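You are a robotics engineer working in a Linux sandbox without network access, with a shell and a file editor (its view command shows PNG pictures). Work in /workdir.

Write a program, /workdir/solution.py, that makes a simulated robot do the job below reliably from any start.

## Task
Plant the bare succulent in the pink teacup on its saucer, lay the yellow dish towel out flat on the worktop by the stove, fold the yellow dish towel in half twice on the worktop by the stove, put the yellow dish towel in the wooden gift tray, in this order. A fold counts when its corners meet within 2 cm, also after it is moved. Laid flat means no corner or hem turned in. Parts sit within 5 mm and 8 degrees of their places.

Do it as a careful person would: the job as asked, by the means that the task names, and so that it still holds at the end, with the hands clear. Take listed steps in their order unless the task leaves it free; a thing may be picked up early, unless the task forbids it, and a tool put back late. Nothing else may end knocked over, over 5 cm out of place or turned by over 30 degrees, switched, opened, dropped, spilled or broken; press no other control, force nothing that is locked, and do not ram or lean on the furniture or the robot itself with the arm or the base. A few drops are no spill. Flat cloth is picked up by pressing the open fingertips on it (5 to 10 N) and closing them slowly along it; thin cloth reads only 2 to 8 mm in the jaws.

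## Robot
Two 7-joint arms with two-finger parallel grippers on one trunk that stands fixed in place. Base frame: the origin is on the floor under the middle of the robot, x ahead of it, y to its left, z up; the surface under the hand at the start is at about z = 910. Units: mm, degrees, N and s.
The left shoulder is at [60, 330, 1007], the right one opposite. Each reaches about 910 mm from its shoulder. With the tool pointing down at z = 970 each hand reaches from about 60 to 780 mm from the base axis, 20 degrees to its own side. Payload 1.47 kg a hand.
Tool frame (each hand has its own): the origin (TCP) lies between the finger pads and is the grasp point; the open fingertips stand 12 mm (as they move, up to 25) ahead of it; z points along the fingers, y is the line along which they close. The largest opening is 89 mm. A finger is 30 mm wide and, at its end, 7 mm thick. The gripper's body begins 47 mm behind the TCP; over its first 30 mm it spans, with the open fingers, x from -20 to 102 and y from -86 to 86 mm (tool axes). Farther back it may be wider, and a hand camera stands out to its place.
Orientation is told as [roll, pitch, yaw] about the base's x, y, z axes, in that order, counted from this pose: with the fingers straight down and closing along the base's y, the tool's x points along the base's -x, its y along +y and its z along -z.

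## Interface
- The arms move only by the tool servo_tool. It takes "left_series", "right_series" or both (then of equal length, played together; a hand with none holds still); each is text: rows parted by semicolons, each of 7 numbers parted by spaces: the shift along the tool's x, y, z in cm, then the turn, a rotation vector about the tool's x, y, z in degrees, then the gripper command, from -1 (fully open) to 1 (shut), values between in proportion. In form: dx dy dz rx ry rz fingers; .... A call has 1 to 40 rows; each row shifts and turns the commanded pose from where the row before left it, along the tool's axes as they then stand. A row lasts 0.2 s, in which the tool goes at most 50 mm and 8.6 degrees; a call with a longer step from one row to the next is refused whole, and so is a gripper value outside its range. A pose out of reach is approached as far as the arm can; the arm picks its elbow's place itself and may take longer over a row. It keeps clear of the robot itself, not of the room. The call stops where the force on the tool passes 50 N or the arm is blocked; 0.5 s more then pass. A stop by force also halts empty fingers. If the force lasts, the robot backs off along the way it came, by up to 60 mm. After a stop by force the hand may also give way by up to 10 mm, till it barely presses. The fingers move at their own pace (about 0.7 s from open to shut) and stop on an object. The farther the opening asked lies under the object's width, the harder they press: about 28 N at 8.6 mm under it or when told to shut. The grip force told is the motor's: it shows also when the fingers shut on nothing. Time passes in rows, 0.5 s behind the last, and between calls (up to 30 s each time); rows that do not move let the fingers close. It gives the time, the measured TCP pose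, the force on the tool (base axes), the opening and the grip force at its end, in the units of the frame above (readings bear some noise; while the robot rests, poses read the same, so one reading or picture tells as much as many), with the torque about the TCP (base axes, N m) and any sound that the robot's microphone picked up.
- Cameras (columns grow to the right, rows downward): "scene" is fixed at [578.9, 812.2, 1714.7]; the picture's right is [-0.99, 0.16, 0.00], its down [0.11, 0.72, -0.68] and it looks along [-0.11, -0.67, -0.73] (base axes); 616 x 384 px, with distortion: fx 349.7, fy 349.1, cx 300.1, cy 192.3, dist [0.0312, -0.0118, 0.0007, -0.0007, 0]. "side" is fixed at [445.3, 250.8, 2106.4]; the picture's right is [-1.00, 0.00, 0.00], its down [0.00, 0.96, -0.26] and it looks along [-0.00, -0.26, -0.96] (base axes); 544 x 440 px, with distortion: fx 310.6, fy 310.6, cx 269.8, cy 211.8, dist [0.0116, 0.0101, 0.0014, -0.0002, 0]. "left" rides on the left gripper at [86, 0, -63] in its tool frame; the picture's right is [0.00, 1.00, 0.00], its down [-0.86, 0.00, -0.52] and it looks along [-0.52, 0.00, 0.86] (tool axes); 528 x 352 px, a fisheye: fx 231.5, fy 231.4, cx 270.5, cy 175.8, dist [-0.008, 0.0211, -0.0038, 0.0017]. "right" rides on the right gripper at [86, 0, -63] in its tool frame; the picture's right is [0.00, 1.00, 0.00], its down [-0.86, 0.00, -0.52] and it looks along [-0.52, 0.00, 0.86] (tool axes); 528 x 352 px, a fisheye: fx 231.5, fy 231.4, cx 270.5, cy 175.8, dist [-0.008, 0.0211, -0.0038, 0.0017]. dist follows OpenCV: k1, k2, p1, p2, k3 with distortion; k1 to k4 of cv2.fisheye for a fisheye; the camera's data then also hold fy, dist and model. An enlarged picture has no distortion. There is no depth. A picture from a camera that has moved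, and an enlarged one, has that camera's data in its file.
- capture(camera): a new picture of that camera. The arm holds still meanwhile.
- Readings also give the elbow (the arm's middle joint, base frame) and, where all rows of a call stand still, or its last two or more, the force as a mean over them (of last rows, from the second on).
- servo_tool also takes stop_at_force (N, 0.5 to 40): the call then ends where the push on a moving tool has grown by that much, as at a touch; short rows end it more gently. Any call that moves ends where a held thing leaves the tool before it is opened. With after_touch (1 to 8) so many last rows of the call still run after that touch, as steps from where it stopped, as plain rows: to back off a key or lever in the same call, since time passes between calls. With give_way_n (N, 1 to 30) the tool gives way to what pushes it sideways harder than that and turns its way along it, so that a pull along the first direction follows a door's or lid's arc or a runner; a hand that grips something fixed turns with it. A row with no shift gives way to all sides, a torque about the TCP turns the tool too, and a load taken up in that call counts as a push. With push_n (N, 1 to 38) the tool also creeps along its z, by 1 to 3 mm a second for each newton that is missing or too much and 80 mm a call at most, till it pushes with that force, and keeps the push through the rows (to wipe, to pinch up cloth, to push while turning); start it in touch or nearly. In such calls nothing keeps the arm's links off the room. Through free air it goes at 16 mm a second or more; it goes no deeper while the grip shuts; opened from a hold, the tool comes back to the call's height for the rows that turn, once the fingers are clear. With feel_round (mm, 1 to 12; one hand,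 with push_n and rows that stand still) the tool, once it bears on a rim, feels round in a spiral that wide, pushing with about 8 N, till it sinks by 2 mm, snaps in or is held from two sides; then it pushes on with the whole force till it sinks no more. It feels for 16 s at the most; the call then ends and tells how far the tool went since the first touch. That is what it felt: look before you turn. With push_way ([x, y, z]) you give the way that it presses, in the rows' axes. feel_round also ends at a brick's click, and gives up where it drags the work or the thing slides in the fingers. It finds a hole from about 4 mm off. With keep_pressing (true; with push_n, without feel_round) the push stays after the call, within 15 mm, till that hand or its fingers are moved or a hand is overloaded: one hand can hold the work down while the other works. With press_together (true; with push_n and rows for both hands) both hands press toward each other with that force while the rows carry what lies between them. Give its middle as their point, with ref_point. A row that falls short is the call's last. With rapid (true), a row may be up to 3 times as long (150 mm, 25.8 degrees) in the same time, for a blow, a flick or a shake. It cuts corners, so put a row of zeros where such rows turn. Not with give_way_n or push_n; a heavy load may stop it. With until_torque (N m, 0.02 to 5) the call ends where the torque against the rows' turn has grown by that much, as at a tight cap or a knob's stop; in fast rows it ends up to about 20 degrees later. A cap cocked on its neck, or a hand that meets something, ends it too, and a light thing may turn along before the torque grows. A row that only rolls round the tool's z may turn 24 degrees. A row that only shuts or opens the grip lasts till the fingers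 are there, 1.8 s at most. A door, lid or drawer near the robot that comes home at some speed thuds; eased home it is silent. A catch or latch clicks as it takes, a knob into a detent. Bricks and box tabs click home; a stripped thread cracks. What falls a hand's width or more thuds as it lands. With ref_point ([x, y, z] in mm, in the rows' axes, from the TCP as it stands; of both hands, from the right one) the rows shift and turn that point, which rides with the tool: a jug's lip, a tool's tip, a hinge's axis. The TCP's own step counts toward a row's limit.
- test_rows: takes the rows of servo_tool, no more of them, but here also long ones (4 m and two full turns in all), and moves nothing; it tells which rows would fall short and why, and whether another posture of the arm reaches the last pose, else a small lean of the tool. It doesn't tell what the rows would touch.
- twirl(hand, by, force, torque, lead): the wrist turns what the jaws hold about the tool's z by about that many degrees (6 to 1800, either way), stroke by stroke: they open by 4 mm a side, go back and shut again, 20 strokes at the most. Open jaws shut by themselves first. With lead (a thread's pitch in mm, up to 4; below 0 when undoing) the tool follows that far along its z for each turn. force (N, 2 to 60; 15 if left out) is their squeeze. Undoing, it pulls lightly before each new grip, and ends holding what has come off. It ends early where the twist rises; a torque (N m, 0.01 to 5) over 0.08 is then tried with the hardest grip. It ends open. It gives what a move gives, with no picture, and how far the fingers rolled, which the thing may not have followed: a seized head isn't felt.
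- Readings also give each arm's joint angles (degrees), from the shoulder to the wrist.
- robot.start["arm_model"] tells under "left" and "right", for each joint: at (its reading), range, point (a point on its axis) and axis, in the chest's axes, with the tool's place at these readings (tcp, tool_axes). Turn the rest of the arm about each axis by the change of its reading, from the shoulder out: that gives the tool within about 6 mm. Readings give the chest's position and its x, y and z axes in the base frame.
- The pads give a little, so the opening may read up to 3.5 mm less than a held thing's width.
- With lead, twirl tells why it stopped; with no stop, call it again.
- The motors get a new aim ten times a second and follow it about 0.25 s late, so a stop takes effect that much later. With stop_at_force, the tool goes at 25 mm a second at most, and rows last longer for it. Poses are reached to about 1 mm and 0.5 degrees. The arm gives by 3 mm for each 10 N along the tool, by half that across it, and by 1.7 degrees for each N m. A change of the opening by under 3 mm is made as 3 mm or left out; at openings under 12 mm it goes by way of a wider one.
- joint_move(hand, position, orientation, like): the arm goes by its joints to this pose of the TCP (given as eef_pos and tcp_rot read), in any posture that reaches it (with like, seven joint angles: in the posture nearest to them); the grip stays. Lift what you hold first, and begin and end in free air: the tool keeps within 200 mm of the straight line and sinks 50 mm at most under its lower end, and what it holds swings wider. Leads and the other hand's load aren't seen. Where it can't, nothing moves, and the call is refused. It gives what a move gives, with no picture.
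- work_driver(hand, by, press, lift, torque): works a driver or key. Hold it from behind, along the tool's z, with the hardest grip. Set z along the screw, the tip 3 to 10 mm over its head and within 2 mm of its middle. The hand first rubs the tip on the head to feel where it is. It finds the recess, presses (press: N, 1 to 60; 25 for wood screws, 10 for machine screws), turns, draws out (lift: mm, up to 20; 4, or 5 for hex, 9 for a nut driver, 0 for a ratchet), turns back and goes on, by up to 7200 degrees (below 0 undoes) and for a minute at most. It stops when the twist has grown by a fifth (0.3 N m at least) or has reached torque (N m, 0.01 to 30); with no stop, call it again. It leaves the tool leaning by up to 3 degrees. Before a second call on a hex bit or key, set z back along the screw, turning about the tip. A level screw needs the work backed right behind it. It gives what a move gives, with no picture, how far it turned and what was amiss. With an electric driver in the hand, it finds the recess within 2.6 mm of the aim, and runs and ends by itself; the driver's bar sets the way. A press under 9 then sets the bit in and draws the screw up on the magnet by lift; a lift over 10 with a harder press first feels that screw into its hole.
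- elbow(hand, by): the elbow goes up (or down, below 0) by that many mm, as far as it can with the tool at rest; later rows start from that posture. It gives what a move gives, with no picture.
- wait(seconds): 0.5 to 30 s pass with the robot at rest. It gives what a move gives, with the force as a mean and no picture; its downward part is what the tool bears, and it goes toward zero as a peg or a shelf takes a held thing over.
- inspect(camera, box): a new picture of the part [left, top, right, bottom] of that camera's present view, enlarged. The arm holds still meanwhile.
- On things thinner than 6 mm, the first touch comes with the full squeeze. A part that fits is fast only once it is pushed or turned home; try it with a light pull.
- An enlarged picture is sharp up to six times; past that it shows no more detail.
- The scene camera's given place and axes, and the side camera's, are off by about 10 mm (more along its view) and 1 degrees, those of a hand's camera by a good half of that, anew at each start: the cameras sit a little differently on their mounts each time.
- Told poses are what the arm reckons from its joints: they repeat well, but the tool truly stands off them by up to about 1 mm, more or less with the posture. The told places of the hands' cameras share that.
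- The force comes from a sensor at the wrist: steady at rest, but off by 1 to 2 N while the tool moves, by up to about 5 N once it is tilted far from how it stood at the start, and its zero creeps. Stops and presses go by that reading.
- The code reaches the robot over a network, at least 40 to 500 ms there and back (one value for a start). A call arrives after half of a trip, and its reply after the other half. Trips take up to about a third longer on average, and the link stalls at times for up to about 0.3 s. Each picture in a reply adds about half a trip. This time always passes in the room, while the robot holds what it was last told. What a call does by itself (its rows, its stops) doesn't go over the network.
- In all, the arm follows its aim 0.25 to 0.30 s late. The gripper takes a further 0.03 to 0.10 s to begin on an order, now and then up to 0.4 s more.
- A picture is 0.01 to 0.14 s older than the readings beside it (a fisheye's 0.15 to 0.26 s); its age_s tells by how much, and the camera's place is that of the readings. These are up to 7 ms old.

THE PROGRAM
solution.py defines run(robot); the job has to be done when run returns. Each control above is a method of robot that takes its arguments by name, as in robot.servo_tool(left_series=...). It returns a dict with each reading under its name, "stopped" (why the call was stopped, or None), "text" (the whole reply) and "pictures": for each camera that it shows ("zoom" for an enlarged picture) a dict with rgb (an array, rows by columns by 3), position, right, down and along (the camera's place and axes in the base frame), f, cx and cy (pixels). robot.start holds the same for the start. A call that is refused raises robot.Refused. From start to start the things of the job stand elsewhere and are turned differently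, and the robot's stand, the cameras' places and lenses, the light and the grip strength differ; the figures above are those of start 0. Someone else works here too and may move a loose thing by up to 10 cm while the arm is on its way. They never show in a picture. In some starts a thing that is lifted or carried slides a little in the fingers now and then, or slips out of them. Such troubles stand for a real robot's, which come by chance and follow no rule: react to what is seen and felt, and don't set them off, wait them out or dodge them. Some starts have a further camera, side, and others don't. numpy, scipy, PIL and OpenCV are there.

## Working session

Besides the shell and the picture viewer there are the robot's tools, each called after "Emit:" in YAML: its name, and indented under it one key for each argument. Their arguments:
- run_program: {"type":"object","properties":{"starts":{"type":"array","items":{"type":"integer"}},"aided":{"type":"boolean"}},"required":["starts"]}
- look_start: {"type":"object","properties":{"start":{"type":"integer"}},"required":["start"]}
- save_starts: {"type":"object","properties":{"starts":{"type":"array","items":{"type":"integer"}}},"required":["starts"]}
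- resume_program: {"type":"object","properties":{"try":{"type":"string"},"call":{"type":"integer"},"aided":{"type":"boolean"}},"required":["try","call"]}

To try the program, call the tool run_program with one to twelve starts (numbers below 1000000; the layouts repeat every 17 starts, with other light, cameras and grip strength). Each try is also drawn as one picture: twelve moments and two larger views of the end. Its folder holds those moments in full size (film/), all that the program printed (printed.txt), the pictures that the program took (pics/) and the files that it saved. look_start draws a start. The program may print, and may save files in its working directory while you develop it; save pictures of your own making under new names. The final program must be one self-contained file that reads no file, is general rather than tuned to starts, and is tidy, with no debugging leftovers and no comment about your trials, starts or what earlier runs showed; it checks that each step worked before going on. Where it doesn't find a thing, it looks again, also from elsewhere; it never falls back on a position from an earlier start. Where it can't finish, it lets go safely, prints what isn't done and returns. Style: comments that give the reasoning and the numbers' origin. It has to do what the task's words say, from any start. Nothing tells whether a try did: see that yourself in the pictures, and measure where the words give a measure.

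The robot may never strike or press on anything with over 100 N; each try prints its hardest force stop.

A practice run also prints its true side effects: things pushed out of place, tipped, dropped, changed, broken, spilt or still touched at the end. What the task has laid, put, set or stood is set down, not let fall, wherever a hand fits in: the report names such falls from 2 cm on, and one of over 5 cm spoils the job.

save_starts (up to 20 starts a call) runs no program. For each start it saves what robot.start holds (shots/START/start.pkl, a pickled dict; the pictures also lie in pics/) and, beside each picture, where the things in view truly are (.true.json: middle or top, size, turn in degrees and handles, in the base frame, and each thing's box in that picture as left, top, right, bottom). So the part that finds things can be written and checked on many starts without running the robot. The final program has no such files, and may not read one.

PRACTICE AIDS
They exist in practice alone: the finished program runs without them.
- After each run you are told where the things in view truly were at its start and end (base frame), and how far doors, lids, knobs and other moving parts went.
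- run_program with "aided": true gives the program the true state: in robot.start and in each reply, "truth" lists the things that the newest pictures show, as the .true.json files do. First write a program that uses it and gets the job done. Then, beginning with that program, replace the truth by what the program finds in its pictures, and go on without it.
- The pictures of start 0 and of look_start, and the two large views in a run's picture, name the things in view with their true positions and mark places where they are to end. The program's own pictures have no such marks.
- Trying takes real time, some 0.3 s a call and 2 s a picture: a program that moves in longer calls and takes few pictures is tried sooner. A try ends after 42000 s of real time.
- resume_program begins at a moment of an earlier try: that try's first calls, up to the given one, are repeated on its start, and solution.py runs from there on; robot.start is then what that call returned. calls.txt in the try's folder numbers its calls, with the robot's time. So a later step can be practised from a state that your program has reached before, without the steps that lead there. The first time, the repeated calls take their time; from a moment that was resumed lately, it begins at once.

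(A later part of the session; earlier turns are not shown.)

```bash
cd /workdir; cat src/d_cloth.py src/f_towel.py
```

```text
def gap_to(mask, step):
    """Each cell's distance from the mask, mm."""
    return cv2.distanceTransform((~mask).astype(np.uint8), cv2.DIST_L2, cv2.DIST_MASK_PRECISE) * step


def closed(mask, radius, step):
    return gap_to(gap_to(mask, step) > radius, step) > radius - step


def largest(mask):
    labels, count = ndimage.label(mask)
    return labels == 1 + np.argmax(np.bincount(labels.ravel(), minlength=2)[1:]) if count else mask


def outline(mask, sheet):
    """The mask's outer edge, anticlockwise from above, a point every 2 mm."""
    contours, _ = cv2.findContours(mask.astype(np.uint8), cv2.RETR_EXTERNAL, cv2.CHAIN_APPROX_NONE)
    ring = sheet.point(max(contours, key=len)[:, 0, ::-1])
    ring = ndimage.gaussian_filter1d(ring, 1.0, axis=0, mode="wrap")
    if cv2.contourArea(ring.astype(np.float32), True) < 0:
        ring = ring[::-1]
    ring = np.vstack([ring, ring[:1]])
    run = np.r_[0, np.cumsum(np.linalg.norm(np.diff(ring, axis=0), axis=1))]
    return np.array([np.interp(np.arange(0, run[-1], 2.0), run, v) for v in ring.T]).T


class Tip:
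    """A pointed place of the towel's outline. Its two hems leave it along the headings
    hems[0] and hems[1]; the cloth lies anticlockwise from the first."""

    def __init__(self, xy, hems):
        self.xy, self.hems = np.array(xy, float), tuple(hems)
        self.angle = (hems[1] - hems[0]) % 360
        self.inward = hems[0] + self.angle / 2
        self.square = 72 < self.angle < 108  # as a corner of the cloth is, unless it is folded


class Cloth:
    """The towel's outline in one view, laid out on a sheet at the given level."""

    def __init__(self, eyes, view, sheet, level=TABLE + 2):
        self.sheet, self.view, self.level, step = sheet, view, level, sheet.step
        light, red, yellow, self.seen = eyes.tones(view, sheet, level)
        # The checks measure about 1 in green over blue and 0.1 in red over green; the tray's
        # wood has 0.25 and 0.13.
        checks = self.seen & (yellow - 2 * red > 0.3) & (yellow > 0.45) & (red > -0.15)
        checks = ndimage.binary_opening(checks, iterations=max(1, round(1.5 / step)))
        # The bands between them, and along some hems, are 14 mm wide, no darker than the
        # checks, less red than wood and warmer than glare; the worktop is half as bright.
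        blur = lambda layer: cv2.GaussianBlur(layer.astype(np.float32), (0, 0), 12 / step)
        shade = blur(light * checks) / np.maximum(blur(checks), 1e-6)
        bright = light > np.maximum(shade, np.sum(light * checks) / max(checks.sum(), 1) - 0.15) - 0.3
        bands = bright & (yellow - 3 * red > 0.03) & (yellow + red > -0.13)
        body = bands & (gap_to(checks, step) < 24) | closed(checks, 9, step)
        body = ndimage.binary_opening(body & self.seen, iterations=max(1, round(1.5 / step)))
        self.mask = ndimage.binary_fill_holes(largest(closed(body, 4, step)))
        self.area = self.mask.sum() * step ** 2
        self.yellow, self.found = yellow, self.area > 2000  # a few checks at least
        self.ring = outline(self.mask, sheet) if self.found else np.zeros((0, 2))

    def tips(self):
        """The outline's corners of under 130 degrees that lie well inside the view."""
        ring, found = self.ring, []
        if len(ring) < 60:
            return found
        ahead, behind = np.roll(ring, -14, 0) - ring, np.roll(ring, 14, 0) - ring
        angle = np.degrees(np.arctan2(*behind.T[::-1]) - np.arctan2(*ahead.T[::-1])) % 360
        clear = self.sheet.read(gap_to(~np.pad(self.seen[1:-1, 1:-1], 1), self.sheet.step), ring) > 5
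        for i in np.flatnonzero((angle == ndimage.minimum_filter1d(angle, 21, mode="wrap"))
                                & (angle < 130) & clear):
            lines = []
            for sign in (1, -1):
                arm = ring[(i + sign * np.arange(3, 26)) % len(ring)]
                along = np.linalg.svd(arm - arm.mean(0))[2][0]
                lines.append((arm.mean(0), along * np.sign(along @ (arm[-1] - arm[0]))))
            (p, u), (q, v) = lines
            meet = p + u * np.linalg.lstsq(np.c_[u, -v], q - p, rcond=None)[0][0]
            found.append(Tip(meet if dist(meet, ring[i]) < 8 else ring[i], (heading(u), heading(v))))
        return found

    def weave(self, xy, radius):
        """The heading of the pattern's bands round a place, to a quarter turn."""
        near = np.linalg.norm(self.sheet.xy - xy, axis=-1) < radius
        near &= gap_to(~self.mask, self.sheet.step) > 4
        gx, gy = np.gradient(cv2.GaussianBlur(self.yellow, (0, 0), 1.5 / self.sheet.step))
        slope = (gx + 1j * gy)[near]
        return float(np.degrees(np.angle(np.sum(slope ** 4 / (np.abs(slope) ** 2 + 1e-12)))) / 4)


class Patch:
    """The four-sided figure that fits the towel's outline, its corners anticlockwise. flaw is
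    how far the two part at the worst: a turned-in corner or a flap shows there."""

    def __init__(self, cloth):
        ring = cloth.ring
        box = cv2.boxPoints(cv2.minAreaRect(ring.astype(np.float32))).astype(float)
        box = box[np.argsort([heading(p - box.mean(0)) for p in box])]
        lines = []
        for a, b in zip(box, np.roll(box, -1, 0)):
            u, length = unit(b - a), dist(a, b)
            along, inside = (ring - a) @ u, (ring - a) @ (-u[1], u[0])
            marks = np.linspace(0.15, 0.85, 15) * length
            edge = [inside[np.abs(along - mark) < 4].min() for mark in marks]
            slope, offset = theilslopes(edge, marks)[:2]
            lines.append((a + offset * np.array([-u[1], u[0]]), u + slope * np.array([-u[1], u[0]])))
        self.corners = np.array([p + u * np.linalg.solve(np.c_[u, -v], q - p)[0]
                                 for (p, u), (q, v) in zip(np.roll(lines, 1, 0), lines)])
        self.centre = self.corners.mean(0)
        self.edges = np.roll(self.corners, -1, 0) - self.corners
        self.sides = np.linalg.norm(self.edges, axis=1)
        border = self.corners + np.linspace(0, 1, 120)[:, None, None] * self.edges
        apart = cdist(border.reshape(-1, 2), ring)
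        self.flaw = max(apart.min(0).max(), apart.min(1).max())

    def short_edge(self):
        """The left and right corner of the short edge that faces the robot most."""
        first = int(self.sides[1::2].sum() < self.sides[::2].sum())
        i = min((first, first + 2), key=lambda i: unit(self.edges[i])[1])
        return self.corners[i], self.corners[(i + 1) % 4]


LONG, SHORT = 450.0, 315.0  # the towel's sides, measured on its outline


def tips_ahead(width):
    """How far the fingertips stand ahead of the TCP at this opening (the fingers swing on
    links); felt by touching the worktop."""
    return np.interp(width, [0, 20, 40, 50, 60, 76, 89], [24.3, 24.8, 23.6, 22.5, 20.7, 16.7, 11.8])


class Pinch:
    """Where and how the jaws gather the cloth. steady is the level direction toward the
    finger that is to stay in place, so that the rest of the towel is not dragged along."""

    def __init__(self, xy, yaw, width, inward, steady=(0.0, 0.0)):
        self.xy, self.yaw, self.width = np.array(xy, float), yaw, width
        self.inward, self.steady = inward, np.array(steady, float)

    @classmethod
    def across(cls, tip, depth=18.0, width=46.0):
        """Closes across the tip: it takes up least cloth, but some tips only buckle downward."""
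        return cls(tip.xy + depth * way(tip.inward), tip.inward, width, tip.inward)

    @classmethod
    def deep(cls, tip):
        return cls.across(tip, 30, 80)

    @classmethod
    def along(cls, tip, hem):
        """Closes along a hem, from just outside the corner to 60 mm in, the fingers' 30 mm
        wholly on the cloth: that raises a pleat at any corner."""
        u, normal = way(tip.hems[hem]), tip.hems[hem] + (-90 if hem else 90)
        return cls(tip.xy + 25 * u + 15 * way(normal), normal, 70.0, tip.inward, u)


class Unfolder:
    """Opens the towel out on the strip of worktop straight ahead, where both hands reach."""

    def __init__(self, arms, eyes):
        self.arms, self.eyes = arms, eyes
        self.xy = np.array([(FRONT + WALL) / 2, 0.0])  # where to look for the towel first
        self.held = {}  # per holding hand: the corner's inward heading, counted from the yaw

    def look(self, hand, xy, half, height):
        target = at(xy, TABLE)
        self.arms.travel({hand: vantage(hand, target, INWARD[hand], height)})
        return Cloth(self.eyes, self.eyes.close_up(hand, target, half), Sheet.around(xy, half, 1.0))

    def overview(self, half=300):
        """The whole towel, seen from over its middle, wherever it lies."""
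        self.arms.travel({"right": parked("right")})
        for _ in range(4):
            guess, cloth = self.xy, self.look("left", self.xy, half, 460)
            if not cloth.found:
                seen = (Cloth(self.eyes, view, WORKTOP) for view in sweep(self.eyes))
                cloth = next((cloth for cloth in seen if cloth.found), None)
                if cloth is None:
                    raise Failed("the towel was not found")
                self.arms.travel({"right": parked("right")})
            self.xy = cloth.sheet.xy[cloth.mask].mean(0)
            if dist(self.xy, guess) < 30:
                break
        return cloth

    def go(self, goals):
        if not self.arms.travel(goals):
            raise Again(self.arms.now["stopped"] or "a pose was out of reach")

    def holds(self, hand):
        # A pleat reads 2 mm and more in the jaws, a single layer a little over 1.
        return hand in self.held and self.arms.opening(hand) > 0.7

    def carry(self, goals, **options):
        """A move that ends the step if a hand loses the cloth or cannot get there."""
        goals = {hand: [raised(hand, pose) for pose in poses] for hand, poses in goals.items()}
        arrived = self.arms.move(goals, **options)
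        if not all(map(self.holds, self.held)):
            raise Again("the towel slipped out")
        if not arrived and not ("stop_at_force" in options and self.arms.now["stopped"]):
            raise Again(self.arms.now["stopped"] or "a pose was out of reach")

    def through(self, *stations, **options):
        self.carry({hand: [poses[hand] for poses in stations] for hand in HANDS}, **options)

    def pinch(self, hand, pinch):
        """Pinches the cloth up and lifts it a little; True if the hand holds it."""
        arms = self.arms
        yaw = pinch.yaw + (180 if wrist_room(hand, pinch.xy, pinch.yaw) < 20 else 0)
        pose = in_reach(hand, Pose(at(pinch.xy, TABLE + 25), wrist_yaw(hand, pinch.xy, yaw), width=pinch.width))
        self.go({hand: pose.shifted(-tips_ahead(pinch.width) * pose.axes[:, 2])})
        arms.touch(hand, 35)
        # The arm gives 3 mm for 10 N, so 2.2 mm below the touch presses with about 7 N.
        arms.move({hand: [arms.aim[hand].but(width=w).shifted(
            at(pinch.steady * (pinch.width - w) / 2, tips_ahead(w) - tips_ahead(pinch.width) - 2.2))
            for w in pinch.width * np.r_[1, np.linspace(1, 0, 7)]]})
        arms.move({hand: arms.aim[hand].but(width=0).shifted(35 * UP)})
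        if arms.opening(hand) > 1.7:
            self.held[hand] = wrap(pinch.inward - arms.aim[hand].yaw)
        else:
            self.release(hand)
        return hand in self.held

    def release(self, *hands, width=60.0):
        for hand in hands:
            self.held.pop(hand, None)
        self.arms.move({hand: self.arms.aim[hand].but(width=width) for hand in hands}, least_rows=2)

    def put_down(self):
        """Lays what still hangs from a hand back on the worktop, and parks the hands."""
        arms = self.arms
        holder = next(filter(self.holds, HANDS), None)
        free = [hand for hand in HANDS if hand != holder]
        self.release(*free)
        arms.travel({hand: parked(hand) for hand in free})
        if holder:
            pose, y = arms.aim[holder].but(lean=(0, 0)), SIDE[holder] * 150
            path = [raised(holder, pose.but(p=p, yaw=yaw)) for p, yaw in (
                (at(pose.p, 1450), pose.yaw), ((420, -y, 1450), INWARD[holder]), ((450, y, 960), INWARD[holder]))]
            arms.move({holder: path})
            self.release(holder)
            arms.travel({holder: parked(holder)})
            self.xy = np.array([440.0, 0.0])

    def take_tip(self, hand, near, *styles):
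        """Looks closely at the tip near that place and pinches it, in each style in turn; gives
        the tip, or None."""
        for style in styles:
            tips = [tip for tip in self.look(hand, near, 100, 200).tips() if dist(tip.xy, near) < 60]
            if not tips:
                break
            tip = min(tips, key=lambda tip: dist(tip.xy, near))
            if self.pinch(hand, style(tip)):
                return tip
            near = tip.xy
        return None

    def take_heap(self, cloth):
        """One hand takes the place that sticks out farthest, which is at or near a corner."""
        hand = "left" if self.xy[1] > -160 else "right"
        self.arms.travel({OTHER[hand]: parked(OTHER[hand])})
        # The hand needs worktop under its fingers, and 120 mm between them and the wall.
        tips = [tip for tip in cloth.tips() if FRONT + 25 < tip.xy[0] < WALL - 120]
        tips.sort(key=lambda tip: 0.3 * (tip.angle + dist(tip.xy, SHOULDER[hand])) - dist(tip.xy, self.xy))
        middle = Pinch(np.clip(self.xy, (FRONT + 40, -np.inf), (WALL - 120, np.inf)), INWARD[hand], 80, 0)
        if not (any(self.take_tip(hand, tip.xy, Pinch.across, Pinch.deep) for tip in tips[:2])
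                or self.pinch(hand, middle)):
            raise Again("the towel could not be picked up")
        self.held[hand] = 0.0  # a bunched grip has no way that it must face
        return hand

    def facing(self, hand, xy, inward):
        """The yaw that points the held corner's cloth this way, as far as the wrist allows."""
        out = heading(np.asarray(xy[:2]) - SHOULDER[hand])
        return float(np.clip(180 + wrap(inward - self.held[hand] - 180), out + 20, out + 340))

    def trail(self, holder):
        """Hangs the towel from one hand and drags its lowest corner out flat on the worktop;
        gives that corner's place and the length that hung."""
        arms, taker, side = self.arms, OTHER[holder], SIDE[holder]
        start, end = -side * 180, side * 270
        hold = Pose((370, start, 1480), self.facing(holder, (370, start), INWARD[holder]), width=0)
        watch = Pose((330, start - side * 260, 1150), INWARD[taker], (0, side * 60))
        up = arms.aim[holder].but(p=at(arms.aim[holder].p, 1300), lean=(0, 0))
        self.carry({holder: [up, hold], taker: [parked(taker), watch]})
        hanging = Cloth(self.eyes, self.eyes.snap(taker), Sheet((120, 880), (620, 1450), 2.0, True), start)
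        if not hanging.found:
            raise Again("the towel does not hang from the hand")
        length = hold.p[2] - hanging.ring[:, 1].min()
        # Going down more slowly than along, the tip trails instead of folding under.
        low = TABLE + max(length - 190, 80)
        path = ((370, start, min(hold.p[2], low + 210)), (385, start + 0.6 * (end - start), low), (400, end, low))
        self.carry({holder: [hold.but(p=p) for p in path]})
        cloth = self.look(taker, (385, end - side * 260), 260, 330)
        if not cloth.found:
            raise Again("the towel's tip is not in view")
        return cloth.ring[np.argmax(np.linalg.norm(cloth.ring - (400, end), axis=1))], length

    def abreast(self, x, z, span, facing=0.0, lean=0.0):
        """Both hands side by side. Each corner points at the other hand, turned by facing toward
        the robot; close together, the wrists clear each other only within 40 degrees of INWARD."""
        poses, most = {}, 40 if facing else 180
        for hand in HANDS:
            xy = (x, SIDE[hand] * span / 2)
            yaw = np.clip(self.facing(hand, xy, INWARD[hand] - SIDE[hand] * facing),
                          INWARD[hand] - most, INWARD[hand] + most)
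            poses[hand] = in_reach(hand, Pose(at(xy, z), yaw, (lean, 0), 0), 0.0)
        return poses

    def tauten(self, x, z, least, most, facing=0.0):
        """Draws the hands apart till the cloth pulls; gives how far apart they are then."""
        self.through(self.abreast(x, z, least, facing))
        self.through(self.abreast(x, z, most, facing), stop_at_force=2.5)
        return dist(self.arms.place("left"), self.arms.place("right"))

    def take_diagonal(self, cloth):
        """Hand over hand to two opposite corners: whatever the towel hangs by, its lowest point
        is a corner, and from a corner it is the opposite one. Gives the span between the hands."""
        holder = self.take_heap(cloth)
        for _ in range(5):
            taker = OTHER[holder]
            near, length = self.trail(holder)
            hem = 0 if taker == "right" else 1  # the one that keeps the wrist from its stops
            tip = self.take_tip(taker, near, lambda tip: Pinch.along(tip, hem) if tip.square else Pinch.across(tip),
                                lambda tip: Pinch.along(tip, 1 - hem))
            if not tip:
                raise Again("a corner could not be pinched")
            span = self.tauten(470, 1250, max(length - 160, 220), 590)
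            # The diagonal is 549 mm, of which each pinch takes up about 20.
            if span > 495 and tip.square:
                return span
            self.through(self.abreast(470, 1250, max(span - 100, 220)))
            self.release(holder)
            holder = taker
        raise Again("two opposite corners were not found")

    def take_short_edge(self, span):
        """Lays the towel down doubled along its diagonal. Each free corner then sticks out as a
        tip, and shares a short edge with the nearer end; the upper flap's pair is taken."""
        self.through(self.abreast(510, 1170, span - 4), self.abreast(260, 960, span - 4))
        self.release("right")
        cloth = self.look("right", (420, 0), 280, 360)
        flaps = {}
        for hand in HANDS:
            end = (260, SIDE[hand] * span / 2)
            tips = [tip for tip in cloth.tips() if tip.xy[0] > 350 and 200 < dist(tip.xy, end) < 345]
            if tips:
                flaps[hand] = max(tips, key=lambda tip: tip.xy[0])
        if not flaps:
            raise Again("the doubled towel shows no corner")
        # The flaps' patterns lie 20 degrees apart, and where they overlap the upper one's shows.
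        shown = cloth.weave((390, np.mean([tip.xy[1] for tip in flaps.values()]) * (len(flaps) - 1)), 40)
        keeper = min(flaps, key=lambda hand: abs(wrap(4 * (
            cloth.weave(flaps[hand].xy + 50 * way(flaps[hand].inward), 40) - shown))))
        if keeper == "right":
            self.release("left")
            self.arms.travel({"left": parked("left")})
            if not self.take_tip("right", (260, -span / 2 - 15), Pinch.across, Pinch.deep):
                raise Again("a corner could not be pinched")
        short = lambda tip: Pinch.along(tip, HANDS.index(keeper))
        if not self.take_tip(OTHER[keeper], flaps[keeper].xy, short, short):
            raise Again("a corner could not be pinched")

    def spread(self):
        """Lifts the short edge, lets the far hem hang past the worktop's front and draws the
        towel back up over that edge, which smooths it."""
        arms = self.arms
        self.through({hand: arms.aim[hand].shifted(120 * UP) for hand in HANDS})
        span = self.tauten(400, 1430, 190, 330, 45) - 4
        self.through(self.abreast(175, 1410, span, 45, 30), self.abreast(160, 1240, span, 45, 15),
                     self.abreast(330, 1150, span, 45), self.abreast(560, 1000, span, 45),
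                     self.abreast(680, 945, span, 45), speed=180)
        self.release(*HANDS, width=70)
        arms.travel({hand: arms.aim[hand].but(p=at(arms.aim[hand].p, CRUISE)) for hand in HANDS})
        self.xy = np.array([460.0, 0.0])

    def unfold(self, cloth):
        self.take_short_edge(self.take_diagonal(cloth))
        self.spread()
```

```bash
cd /workdir; cat src/g_fold.py src/i_tray.py src/j_main.py
```

```text
OVERHANG = 27.0  # of a hem past the worktop's front: more would droop out of the finger's way
INSET = 25.0     # from the towel's side to a finger's middle
PULL = 6.0       # past the lying corners, which draws the slack out of the upper half


def turned(xy, about, degrees):
    cos, sin = way(degrees)
    return about + np.array([[cos, -sin], [sin, cos]]) @ (np.asarray(xy[:2]) - about)


def splay(hand, span):
    """The sideways lean that keeps the wrists 170 mm apart."""
    return np.array([0.0, -SIDE[hand] * max(0.0, 170 - span) / 8.5])


def on_pad(end, yaw, lean, width):
    """The leaning pose in which the lower finger's pad ends at this point."""
    pose = Pose(end, yaw, lean, width)
    _, across, along = pose.axes.T
    return pose.but(p=end - tips_ahead(width) * along + np.sign(across[2]) * width / 2 * across)


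class Folder(Unfolder):
    """Smooths, folds and carries the opened towel. A pinch would leave a pleat and take one
    layer only, so from here on a hem is slid over the worktop's front and held by its faces."""

    def __init__(self, arms, eyes):
        super().__init__(arms, eyes)
        self.cloth = self.patch = None  # the newest overview, and the figure that fits it
        self.span = 0.0                 # between the hands on a hem
        self.smoothed = 0               # how often it has been laid anew since it was unfolded

    def measure(self, half=300):
        self.cloth = self.overview(half)
        self.patch = Patch(self.cloth)
        return self.patch

    def slide(self, poses, about, turn, goal):
        """Presses open fingertips on the towel and moves it as a whole: turned about a point,
        which goes to the goal. The layers hold on to each other better than to the worktop."""
        arms = self.arms
        self.go(poses)
        for hand in poses:
            arms.touch(hand, 40)
        pressed = {hand: arms.aim[hand].shifted(-3 * UP) for hand in poses}  # about 10 N
        arms.move({hand: [pose.but(p=at(turned(pose.p, about, turn * s) + s * (goal - about), pose.p[2]),
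                                   yaw=pose.yaw + turn * s) for s in np.linspace(0, 1, 4)]
                   for hand, pose in pressed.items()}, speed=80, turn_rate=25)
        arms.move({hand: arms.aim[hand].shifted(50 * UP) for hand in poses})

    def turn(self, by):
        """Turns the folded towel about its middle under one hand."""
        self.xy = np.array([410.0, 0.0])
        self.slide({"left": Pose(at(self.patch.centre, TABLE + 42), 180 - by / 2)}, self.patch.centre, by, self.xy)
        self.measure(230)

    def overhang(self):
        """Slides the towel till its near short edge sticks out over the worktop's front."""
        ends = self.patch.short_edge()
        middle, width = np.mean(ends, axis=0), dist(*ends)
        turn, span = wrap(90 - heading(ends[0] - ends[1])), max(width - 90, 110)
        self.slide({hand: Pose(at(turned(middle + (90, SIDE[hand] * span / 2), middle, -turn), TABLE + 42),
                               INWARD[hand] - turn, splay(hand, span)) for hand in HANDS},
                   middle, turn, np.array([FRONT - OVERHANG, 0.0]))
        self.span = width - 2 * INSET

    def near_corner(self, hand, guess):
        """Where the near corner of the lying layer is on this hand's side, seen from where the
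        hand stands. It is told from its two edges, clear of the fingers."""
        view = self.eyes.close_up(hand, at(guess, TABLE), 90)
        cloth = Cloth(self.eyes, view, Sheet.around(guess, 100, 1.0))
        inward = np.array([1.0, -SIDE[hand]])
        ring = cloth.ring * inward
        if not cloth.found:
            raise Again("a corner is not where it should be")
        corner = ring[np.argmin(ring.sum(1))]
        for axis, marks in ((0, (4, 8, 12, 16, 20)), (1, (28, 32, 36, 40, 44))):
            strips = [ring[np.abs(ring[:, 1 - axis] - corner[1 - axis] - mark) < 3, axis] for mark in marks]
            corner[axis] = np.median([strip.min() for strip in strips if len(strip)] or corner[axis])
        return corner * inward

    def near_corners(self, x):
        half = self.span / 2 + INSET
        corners = np.array([self.near_corner(hand, np.array([x, SIDE[hand] * half])) for hand in HANDS])
        if abs(dist(*corners) - 2 * half) > 35 or np.abs(corners[:, 0] - x).max() > 60:
            raise Again("a corner is not where it should be")
        return corners

    def hem(self, xy, z, lean=35.0, skew=0.0, width=0.0):
        """Both hands on a hem whose middle is at xy, z above the worktop. The fingers lean along
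        the heading skew, square to the hem."""
        poses = {}
        for hand in HANDS:
            end = at(xy + SIDE[hand] * self.span / 2 * way(skew + 90), TABLE + z)
            tilt = turned((lean, 0) + splay(hand, self.span), np.zeros(2), skew)
            tilt = raised(hand, on_pad(end, INWARD[hand] + skew, tilt, width).shifted(10 * UP)).lean
            poses[hand] = on_pad(end, INWARD[hand] + skew, tilt, width)
        return poses

    def take_hem(self):
        """Takes the overhanging hem at both corners; gives how deep each lies in the jaws."""
        arms = self.arms
        self.go(self.hem((FRONT - 10, 0), 120, width=OPEN))
        corners = self.near_corners(FRONT - OVERHANG)
        # A drooping hem is a tenth longer than it looks, and the pads end 6 mm from the front.
        depth = (FRONT - corners[:, 0]) * 1.1 - 6
        if depth.min() < 8:
            raise Again("the hem does not stick out far enough")
        y, self.span = corners[:, 1].mean(), dist(*corners) - 2 * INSET
        # The lower fingers go down outside the hem, in under it, and up with it.
        self.through(*[self.hem((FRONT + dx, y), z, width=OPEN) for dx, z in ((-37, 20), (-37, -35), (-8, -35))])
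        self.through(self.hem((FRONT - 7, y), 7, width=OPEN), speed=60)
        self.through(*[self.hem((FRONT - 7, y), 7, width=w) for w in (70, 52, 36, 22, 10, 0, 0)])
        self.held = dict.fromkeys(HANDS, 0.0)
        self.through(self.hem((200, y), 70))
        # The corners slide inward on the rising fingers, so the hem is drawn straight again.
        before = dist(arms.place("left"), arms.place("right"))
        self.span += 36
        self.through(self.hem((200, y), 70), speed=9, stop_at_force=2.0)
        self.span += dist(arms.place("left"), arms.place("right")) - before - 36 - 5
        return depth

    def comb(self, length, depth):
        """Hangs the towel beyond the worktop's front, so that its end is drawn up over that edge
        and lands flat instead of tucking under."""
        self.through(self.hem((200, 0), length + 15, 20), self.hem((150, 0), length + 15, 20),
                     self.hem((150, 0), length - depth, 20), speed=170)

    def let_go(self, *steps):
        """Opens and draws the lower fingers out from under the hem, by hem()'s arguments."""
        self.held = {}
        self.through(*[self.hem(*step) for step in steps], speed=70)

    def lay_again(self):
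        """Turns the towel end for end; the corners that were pinched hang free and fall flat."""
        self.overhang()
        self.take_hem()
        self.comb(LONG - 20, 200)
        self.through(self.hem((330, 0), 200, 20), self.hem((560, 0), 70, 0), self.hem((650, 0), 10, -8), speed=140)
        self.let_go(*[((650 + dx, 0), z, -8, 0, width) for dx, z, width in
                      ((0, 10, 25), (0, 8, 50), (0, 8, 50), (40, 8, 50), (40, 80, 50))])
        self.xy = np.array([450.0, 0.0])

    def lay_hem(self, xy, z, lean, skew, back):
        self.let_go(*[(xy - by * way(skew), z + up, lean, skew, width) for by, up, width in
                      ((0, 0, 12), (0, 0, 24), (0, 0, 24), (back, 3, 24), (back + 5, 70, 24))])

    def is_flat(self):
        """Whether the outline is the towel's full rectangle. The least corner or hem that the
        cloth turns in takes 20 mm off it; the outline is good to about 5."""
        patch = self.measure()
        return patch.flaw < 11 and np.abs(np.sort(patch.sides) - 5 - (SHORT, SHORT, LONG, LONG)).max() < 12

    def flatten(self):
        """Lays the towel anew if it is open and has a whole near edge, else unfolds it."""
        ends = self.patch.short_edge()
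        whole = abs(dist(*ends) - SHORT) < 30 and cdist(ends, self.cloth.ring).min(1).max() < 22
        square_on = abs(wrap(90 - heading(ends[0] - ends[1]))) < 40
        if whole and square_on and self.cloth.area > 0.8 * LONG * SHORT and self.smoothed < 3:
            self.smoothed += 1
            self.lay_again()
        else:
            self.smoothed = 0
            self.unfold(self.cloth)

    def lay_flat(self):
        persist(self.flatten, self.put_down, self.is_flat, tries=14)

    def fold(self, length):
        """Hangs the towel by its near hem, trails the lower half out away from the robot, turns
        back and lays the held corners on the two that lie."""
        self.overhang()
        depth = self.take_hem()
        free, rise, x = length - depth.mean(), length / 2 - depth.mean(), 285.0
        self.comb(free, 60)
        self.through(self.hem((150 + 0.5 * free, 0), 0.55 * free, 20), self.hem((x + 0.8 * free, 0), 0.3 * free, 20),
                     self.hem((x + length / 2 + 15, 0), rise - 15, 5), speed=140)
        ends = self.near_corners(x) + np.outer(depth + 3, (1, 0))  # the outline is 3 mm too wide
        end, skew = ends.mean(0), heading(ends[0] - ends[1]) - 90
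        u = way(skew)
        # Along this line the upper half is slack, so that it sinks onto the lower one from the
        # crease on and does not drag it.
        self.through(self.hem(end + (rise - 20) * u, rise - 10, 5, skew), self.hem(end + 40 * u, 50, 35, skew), speed=120)
        self.through(self.hem(end - PULL * u, 18, 45, skew), speed=60)
        self.lay_hem(end - PULL * u, 18, 45, skew, 45)
        self.xy = end + (length / 4 - 25) * u
        self.measure(230)

    def put_in(self, tray):
        """Hangs the twice folded towel by the edge that has its corners, and lays it in the tray
        from the far wall toward the near one."""
        self.overhang()
        self.arms.travel({"right": parked("right")})
        tray.slide_to(*LOADING)
        free = LONG / 2 - self.take_hem().mean() + 5
        u = way(tray.heading)
        over = lambda along, z, lean: self.hem(tray.xy + along * u, z, lean, tray.heading)
        self.through(self.hem((300, 0), free + 70), over(135, free + 70, 35), speed=150)
        self.through(over(130, free + 20, 35), over(60, free - 30, 35), over(-50, 60, 28), over(-85, 25, 22), speed=100)
        self.lay_hem(tray.xy - 85 * u, 25, 22, tray.heading, 18)
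        self.arms.travel({"right": parked("right")})


LOADING = np.array([470.0, 225.0]), 0.0  # the tray's place and heading at which both hands reach in
ASIDE = np.array([600.0, 330.0]), 0.0    # where it leaves the towel's strip free


class Tray(Thing):
    """The gift tray. The left hand slides it by the middle of its right wall."""

    def __init__(self, arms, eyes, views):
        super().__init__("gift tray", wood, 40, (160, 125))
        self.arms, self.eyes = arms, eyes
        find(eyes, self, views)
        self.look()
        self.home = self.xy, self.heading

    def look(self):
        for _ in range(3):
            guess = self.xy
            self.arms.travel({"left": vantage("left", at(guess, TABLE + 40), INWARD["left"], 430)})
            if not self.spot(self.eyes, [self.eyes.snap("left")], Sheet.around(guess, 330, 2.0)):
                find(self.eyes, self)
            if dist(self.xy, guess) < 40:
                break

    def on_rim(self, xy, degrees, height, width):
        """The fingertips at this height on both sides of the right wall, which is 7 mm thick."""
        return Pose(at(xy + 121 * way(degrees - 90), TABLE + height + tips_ahead(width)), 180 + degrees, width=width)

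    def slide_to(self, xy, degrees):
        arms = self.arms

        def there():
            self.look()
            return dist(self.xy, xy) < 12 and abs(self.heading - degrees) < 5

        def slide():
            here = lambda height, width: self.on_rim(self.xy, self.heading, height, width)
            if not (arms.travel({"left": here(52, 36)}) and arms.move({"left": here(22, 36)}, stop_at_force=4)):
                raise Again("the fingers did not get over the tray's wall")
            arms.move({"left": [here(22, width) for width in (18, 0, 0)]})
            if not 4 < arms.opening("left") < 14:
                raise Again("the tray's wall is not in the jaws")
            arms.move({"left": self.on_rim(xy, degrees, 22, 0)}, speed=100)
            self.xy = arms.place("left")[:2] + 121 * way(arms.aim["left"].yaw - 90)
            let_go()

        def let_go():
            pose = arms.aim["left"].but(width=26)
            arms.move({"left": [pose] * 3 + [pose.shifted(70 * UP)]}, speed=120)

        persist(slide, let_go, there, tries=4)

    def make_room(self):
        """The towel and the left hand need the worktop up to y = 190."""
        self.look()
        if self.xy[1] - np.abs(way(self.heading)) @ self.half[::-1] < 190:
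            self.slide_to(*ASIDE)


def pack_towel(towel, tray, done):
    """The towel's three steps. After a mishap they begin again from wherever it then lies."""
    del done[1:]
    tray.make_room()
    towel.lay_flat()
    done.append("lay the towel out flat")
    towel.fold(LONG)
    towel.turn(90)
    towel.fold(SHORT)
    done.append("fold the towel twice")
    towel.turn(-90)
    towel.put_in(tray)
    tray.slide_to(*tray.home)
    towel.xy = tray.xy
    towel.measure(200)
    done.append("put the towel in the tray")


def run(robot):
    arms = Arms(robot)
    eyes = Eyes(arms)
    towel, done = Folder(arms, eyes), []
    try:
        views = eyes.survey()
        arms.travel({"left": parked("left")})
        planter = Planter(arms, eyes, views)
        planter.run()
        done.append("plant the succulent")
        arms.travel({"right": parked("right")})
        tray = Tray(arms, eyes, views)
        persist(lambda: pack_towel(towel, tray, done), towel.put_down, tries=4)
    except (Again, Failed) as trouble:
        print("Stopped:", trouble)
    towel.put_down()
```

```bash
cd /workdir; cat src/e_things.py src/h_plant.py
```

```text
def pink(light, red, yellow):
    """The glaze measures 0.2 in red and -0.18 in yellow; nothing else here has both."""
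    return np.minimum(red, -yellow) / 0.16


def leaf(light, red, yellow):
    """The rosette measures about -0.3 in red. Grey things reach -0.13, and the garden things
    nearby are far bluer or yellower."""
    return np.minimum((-red - 0.12) / 0.12, (0.45 - np.abs(yellow)) / 0.1)


def wood(light, red, yellow):
    """The tray measures 0.07 and more in red and 0.13 and more in yellow, but is not as purely
    yellow as the towel."""
    return np.minimum(np.minimum(red / 0.07, yellow / 0.14), (0.4 + 2 * red - yellow) / 0.15)


class Thing:
    """A rigid thing, known by its colour and by its outline at one height over its foot: a
    circle (half is its radius) or a rectangle (half its length and width)."""

    def __init__(self, name, colour, height, half):
        self.name, self.colour, self.height, self.half = name, colour, height, np.atleast_1d(half)
        self.xy, self.heading, self.foot = None, 0.0, TABLE

    def outside(self, offsets, degrees):
        """How far these offsets from its middle lie outside the outline."""
        if len(self.half) == 1:
            return np.linalg.norm(offsets, axis=-1) - self.half[0]
        return (np.abs(offsets @ np.c_[way(degrees), way(degrees + 90)]) - self.half).max(-1)

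    def fit(self, layer, sheet, headings):
        """Where the outline best parts the layer's high values inside from low ones outside."""
        band = 4 * sheet.step
        cells = int((np.linalg.norm(self.half) + 2 * band) / sheet.step)
        offsets = Sheet.around((0, 0), cells * sheet.step, sheet.step).xy
        found = []
        for degrees in headings:
            edge = self.outside(offsets, degrees) / band
            kernel = -edge * np.exp(-edge ** 2 * 2)
            kernel /= 2 * np.where(edge < 0, kernel[edge < 0].sum(), -kernel[edge > 0].sum())
            score = cv2.filter2D(layer.astype(np.float32), -1, kernel, borderType=cv2.BORDER_CONSTANT)
            cell = np.unravel_index(score.argmax(), score.shape)
            found.append((score[cell], sheet.point(cell), degrees))
        return max(found, key=lambda match: match[0])

    def layer(self, eyes, views, sheet, level):
        """1 where the views show its colour, -1 where they don't, 0 where they show nothing."""
        total, count = 0.0, 0
        for view in views:
            *tones, seen = eyes.tones(view, sheet, level)
            total, count = total + seen * (2 * np.clip(self.colour(*tones), 0, 1) - 1), count + seen
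        return total / np.maximum(count, 1)

    def spot(self, eyes, views, sheet):
        """Notes where the views show it; False if under half its outline is to be seen."""
        layer = self.layer(eyes, views, sheet, self.foot + self.height)
        score, xy, degrees = self.fit(layer, sheet, [0] if len(self.half) == 1 else range(-90, 90, 4))
        if len(self.half) == 2:
            score, xy, degrees = self.fit(layer, sheet, degrees + np.arange(-3, 3.1, 0.5))
        self.score = score
        if score > 0.4:
            self.xy, self.heading = xy, degrees
        return score > 0.4


WORKTOP = Sheet((FRONT, -850), (WALL, 800), 3.0)


def sweep(eyes):
    """Views of the whole worktop from other places than the survey's, one by one."""
    for hand, y in (("right", -300), ("right", -620), ("left", 0), ("left", 300), ("left", 560)):
        for x, yaw in ((640, 180), (380, INWARD[hand])):
            eyes.arms.travel({hand: vantage(hand, at((x, y), TABLE), yaw, 420),
                              OTHER[hand]: parked(OTHER[hand])})
            yield eyes.snap(hand)


def find(eyes, thing, views=()):
    """Finds the thing in these views, or else looks for it all over the worktop."""
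    if views and thing.spot(eyes, views, WORKTOP):
        return
    if not any(thing.spot(eyes, [view], WORKTOP) for view in sweep(eyes)):
        raise Failed(f"the {thing.name} was not found")


def clutter(eyes, views):
    """The cells of WORKTOP that no view shows as bare: its tones stay within about 0.1."""
    bare = np.zeros(WORKTOP.shape, bool)
    for view in views:
        light, red, yellow, seen = eyes.tones(view, WORKTOP, TABLE + 10)
        odd = np.maximum(np.hypot(red, yellow) / 0.16, (light - np.median(light[seen])) / 0.7)
        bare |= seen & (cv2.GaussianBlur(np.minimum(odd, 2), (0, 0), 1.0) < 1)
    return ndimage.binary_opening(~bare)


WELL = 5.0       # the height of the saucer's well, on which the cup stands
BEDDED = 17.0    # the height of the succulent's foot when it sits in the cup on the saucer
CLEAR_Y = -290   # from here on to the right the saucer is out of the towel's way


class Planter:
    """The right hand's work: the cup on its saucer, and the succulent in the cup.

    A grip is a pair of angles: the yaw counted from the way the arm points, which keeps the
    wrist alike from place to place, and the lean toward that yaw.
    """

    hand = "right"

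    def __init__(self, arms, eyes, views):
        self.arms, self.eyes = arms, eyes
        self.saucer = Thing("saucer", pink, 18, 56.5)
        self.cup = Thing("teacup", pink, 52, 27)
        self.plant = Thing("succulent", leaf, 52, 21)
        others = clutter(eyes, views)
        for thing in (self.saucer, self.cup, self.plant):
            find(eyes, thing, views)
            others &= thing.outside(WORKTOP.xy - thing.xy, 0) > 22
        self.room = gap_to(others, WORKTOP.step)
        self.goal, self.cup_grip = self.saucer.xy, (180, 0)

    def pose(self, xy, height, grip, width):
        """Leaning fingers stand back a little, so that their pads still meet the thing's middle."""
        yaw = heading(xy - SHOULDER[self.hand]) + grip[0]
        return Pose(at(xy - grip[1] / 6 * way(yaw), TABLE + height), yaw, grip[1] * way(yaw), width)

    def clearance(self, xy, moved):
        """The free radius round these places; the thing that is to be moved does not count."""
        free = WORKTOP.read(self.room, xy)
        for thing, radius in ((self.cup, 45), (self.plant, 26)):  # with handle and leaf tips
            if thing is not moved and thing.foot == TABLE:
                free = np.minimum(free, np.linalg.norm(xy - thing.xy, axis=-1) - radius)
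        return free

    def choose_grip(self, thing, goal, height, width, awkward=lambda yaw: 0.0):
        """The grip that keeps the hand clearest of the wall and of other things, both at the
        thing and at its goal, and within reach over both."""
        finger, link = width / 2 + 10, width / 2 + 42
        hull = np.array([(x, side * y, z) for x, y, z in (
            (-15, finger, 20), (15, finger, 20), (-20, link, -47), (20, link, -47), (60, 30, -47),
            (102, 25, -47), (-40, 40, -150), (40, 40, -150)) for side in (1, -1)])

        def cost(grip):
            poses = [self.pose(xy, height, grip, width) for xy in (thing.xy, goal)]
            points = np.array([pose.p + hull @ pose.axes.T for pose in poses])
            # Behind the fingers the hand has to pass over the cup, which is 52 mm high.
            hard = (np.maximum(points[..., 0] - (WALL - 15), 0).max()
                    + np.maximum(TABLE + 58 - points[:, 4:, 2], 0).max()
                    + max(max(stretch(self.hand, pose.shifted(80 * UP)) for pose in poses) - 635, 0))
            soft = np.maximum(25 - self.clearance(points[..., :2], thing), 0).sum() + awkward(poses[0].yaw)
            return 100 * hard + soft + 0.7 * abs(grip[1]) + 0.05 * abs(grip[0] - 180)

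        return min(((turn, lean) for turn in range(9, 352, 9) for lean in range(-45, 26, 5)), key=cost)

    def glance(self, thing):
        """Checks from right over the thing that nobody has moved it while the hand came; True if
        it has been, and its place is then noted anew. So slanting a view is good to 12 mm only."""
        before = thing.xy
        view = self.eyes.snap(self.hand, lowest=0.5)  # the thing shows between the fingers
        if not thing.spot(self.eyes, [view], Sheet.around(before, 170, 1.0)):
            raise Again(f"the {thing.name} is not where it was")
        if dist(thing.xy, before) < 16:
            thing.xy = before
        return thing.xy is not before

    def holding(self):
        """The jaws are never asked to shut on these things, so they push only on one of them."""
        return self.arms.now[self.hand + "_grip_force"] > 5 and self.arms.aim[self.hand].width > 0

    def move(self, *poses, **options):
        held = self.holding()
        arrived = self.arms.move({self.hand: list(poses)}, **options)
        if held and not self.holding():
            raise Again("what the hand carried slipped out")
        if not arrived:
            raise Again(self.arms.now["stopped"] or "a pose was out of reach")

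    def let_go(self):
        """Sets down what the hand holds, and withdraws."""
        if self.holding():
            self.arms.touch(self.hand, self.arms.place(self.hand)[2] - TABLE - 30, 2.0)
        self.withdraw()

    def withdraw(self):
        """Opens just clear of what stands between the fingers, and rises."""
        arms, hand = self.arms, self.hand
        pose = arms.aim[hand].but(width=max(arms.opening(hand) + 16 * self.holding(), arms.aim[hand].width))
        arms.move({hand: [pose] * 3 + [raised(hand, pose.but(p=at(pose.p, CRUISE)))]}, speed=120)

    def look_at(self, thing, height=240):
        """Finds the thing anew from straight above; gives the close view of it."""
        for _ in range(3):
            guess, target = thing.xy, at(thing.xy, TABLE + 40)
            self.arms.travel({self.hand: vantage(self.hand, target, 180, height)})
            view = self.eyes.close_up(self.hand, target, 110)
            if not thing.spot(self.eyes, [view], Sheet.around(guess, 130, 1.0)):
                self.arms.travel({self.hand: vantage(self.hand, target, 180, 400)})
                find(self.eyes, thing, [self.eyes.snap(self.hand)])
            elif dist(thing.xy, guess) < 25:
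                return view
        raise Again(f"the {thing.name} could not be seen clearly")

    def saucer_clear(self):
        """Chooses the saucer's place out of the towel's way, to the right and if it can toward
        the wall, and tells whether it stands there."""
        saucer = self.saucer
        self.look_at(saucer)
        places = np.vstack([saucer.xy, Sheet((380, -450), (680, -150), 10).xy.reshape(-1, 2)])
        far = np.linalg.norm(places - saucer.xy, axis=1)
        paths = saucer.xy + np.linspace(0, 1, 30)[:, None, None] * (places - saucer.xy)
        room = self.clearance(paths, saucer).min(0)
        cost = 3 * np.maximum(places[:, 1] - CLEAR_Y, 0) + 0.5 * np.maximum(560 - places[:, 0], 0) + 0.2 * far
        # A slide has to be worth it, and to pass the other things by more than the saucer's radius.
        self.goal = places[np.argmin(cost + 35 * (far > 0) + 1e4 * (room < min(70, room[0] - 2)))]
        return dist(self.goal, saucer.xy) == 0

    def slide_saucer(self):
        """Slides the empty saucer by a fingertip in its well."""
        arms, hand, saucer = self.arms, self.hand, self.saucer
        grip = self.choose_grip(saucer, self.goal, 30, 0)
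        arms.travel({hand: self.pose(saucer.xy, 110, grip, 0)})
        if self.glance(saucer):
            raise Again("the saucer has been moved")
        self.move(self.pose(saucer.xy, 45, grip, 0))
        arms.touch(hand, 25)
        arms.move({hand: self.pose(self.goal, arms.aim[hand].p[2] - TABLE, grip, 0)}, speed=80, push_n=4)
        arms.move({hand: arms.aim[hand].shifted(80 * UP)})
        saucer.xy = self.goal

    def handle(self, view):
        """The heading of the cup's handle: the pink that lies outside the cup's body."""
        sheet = Sheet.around(self.cup.xy, 50, 1.0)
        layer = self.cup.layer(self.eyes, [view], sheet, TABLE + 36)
        headings = np.arange(0, 360, 5.0)
        spokes = self.cup.xy + np.arange(36, 44)[:, None, None] * way(headings).T
        return headings[ndimage.gaussian_filter1d(sheet.read(layer, spokes).mean(0), 2, mode="wrap").argmax()]

    def reach(self, thing, grip, height, width):
        """Brings the open jaws down round the thing, with a stop at the first touch."""
        pose = lambda xy, over: self.pose(xy, thing.foot - TABLE + height + over, grip, width)
        self.arms.travel({self.hand: pose(thing.xy, 65)})
        if thing.foot == TABLE and self.glance(thing):
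            raise Again(f"the {thing.name} has been moved")
        self.move(pose(thing.xy, 50))
        self.move(pose(thing.xy, 0), stop_at_force=2.5)

    def bring(self, thing, grip, clear, seat, play):
        """Carries the held thing over the saucer, its foot at the height clear, and lowers it.
        If it lands more than play above its seat it is on an edge, and is tried a little aside."""
        arms, hand, saucer = self.arms, self.hand, self.saucer
        held = arms.aim[hand]
        above = held.p[2] - thing.foot
        level = lambda xy, foot: self.pose(xy, above + foot, grip, held.width)
        self.move(level(thing.xy, 78), level(saucer.xy, 78), speed=130)
        if self.glance(saucer):
            self.move(level(saucer.xy, 78), speed=130)
            saucer.spot(self.eyes, [self.eyes.snap(hand, lowest=0.5)], Sheet.around(saucer.xy, 100, 1.0))
        xy = saucer.xy
        landings = []
        for offset in [np.zeros(2)] + [(2 + play) * way(degrees) for degrees in (0, 180, 60, 240, 120, 300)] + [None]:
            last, xy = xy, min(landings, key=lambda landing: landing[0])[1] if offset is None else saucer.xy + offset
            self.move(level(last, clear), level(xy, clear), speed=100)
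            arms.touch(hand, clear, 2.0, 20)
            foot = arms.place(hand)[2] - TABLE - above
            landings.append((round(foot / play), xy))
            if foot < seat + play:
                break
        self.withdraw()

    def cup_seated(self):
        """Whether the cup's dark mouth, 24 mm in radius, shows over the saucer's middle."""
        view, cup = self.look_at(self.saucer), self.cup
        sheet = Sheet.around(self.saucer.xy, 60, 0.5)
        light = self.eyes.tones(view, sheet, TABLE + WELL + cup.height)[0]
        contrast, xy, _ = Thing("mouth", None, cup.height, 24).fit(np.median(light) - light, sheet, [0])
        cup.foot = TABLE
        if contrast > 0.12 and dist(xy, self.saucer.xy) < 25:
            cup.xy, cup.foot = xy, TABLE + WELL
        return dist(cup.xy, self.saucer.xy) < 3 and cup.foot > TABLE

    def put_cup(self):
        arms, hand, cup = self.arms, self.hand, self.cup
        if cup.foot == TABLE:
            handle = self.handle(self.look_at(cup))
            # The fingers pass the handle if they close at least 55 degrees from it.
            self.cup_grip = self.choose_grip(cup, self.saucer.xy, 38, 80,
                                             lambda yaw: 10 * max(abs(wrap(2 * (yaw - handle))) - 70, 0))
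        self.reach(cup, self.cup_grip, 38, 80)
        arms.move({hand: arms.aim[hand].but(width=45)}, least_rows=4)
        if not (self.holding() and arms.opening(hand) < 58):
            raise Again("the teacup is not in the jaws")
        self.bring(cup, self.cup_grip, 22, WELL, 1.5)

    def planted(self):
        """Whether the rosette shows over the saucer's middle."""
        view, plant = self.look_at(self.saucer), self.plant
        last, plant.foot = plant.xy, TABLE + BEDDED
        if not (plant.spot(self.eyes, [view], Sheet.around(self.saucer.xy, 60, 1.0))
                and dist(plant.xy, self.saucer.xy) < 20):
            plant.xy, plant.foot = last, TABLE
        return dist(plant.xy, self.saucer.xy) < 3.7 and plant.foot > TABLE

    def put_plant(self):
        arms, hand, plant = self.arms, self.hand, self.plant
        if plant.foot == TABLE:
            self.look_at(plant)
        grip = self.choose_grip(plant, self.saucer.xy, 70, 66)
        self.reach(plant, grip, 70, 66)
        # Closing in the smallest steps, the jaws stop at the lightest grip that they can give.
        for width in range(52, 36, -3):
            arms.move({hand: arms.aim[hand].but(width=width)}, least_rows=2)
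            if self.holding():
                return self.bring(plant, grip, 66, BEDDED, 5.0)
        raise Again("the succulent is not in the jaws")

    def run(self):
        persist(self.slide_saucer, self.let_go, self.saucer_clear)
        persist(self.put_cup, self.let_go, self.cup_seated)
        persist(self.put_plant, self.let_go, self.planted)
```

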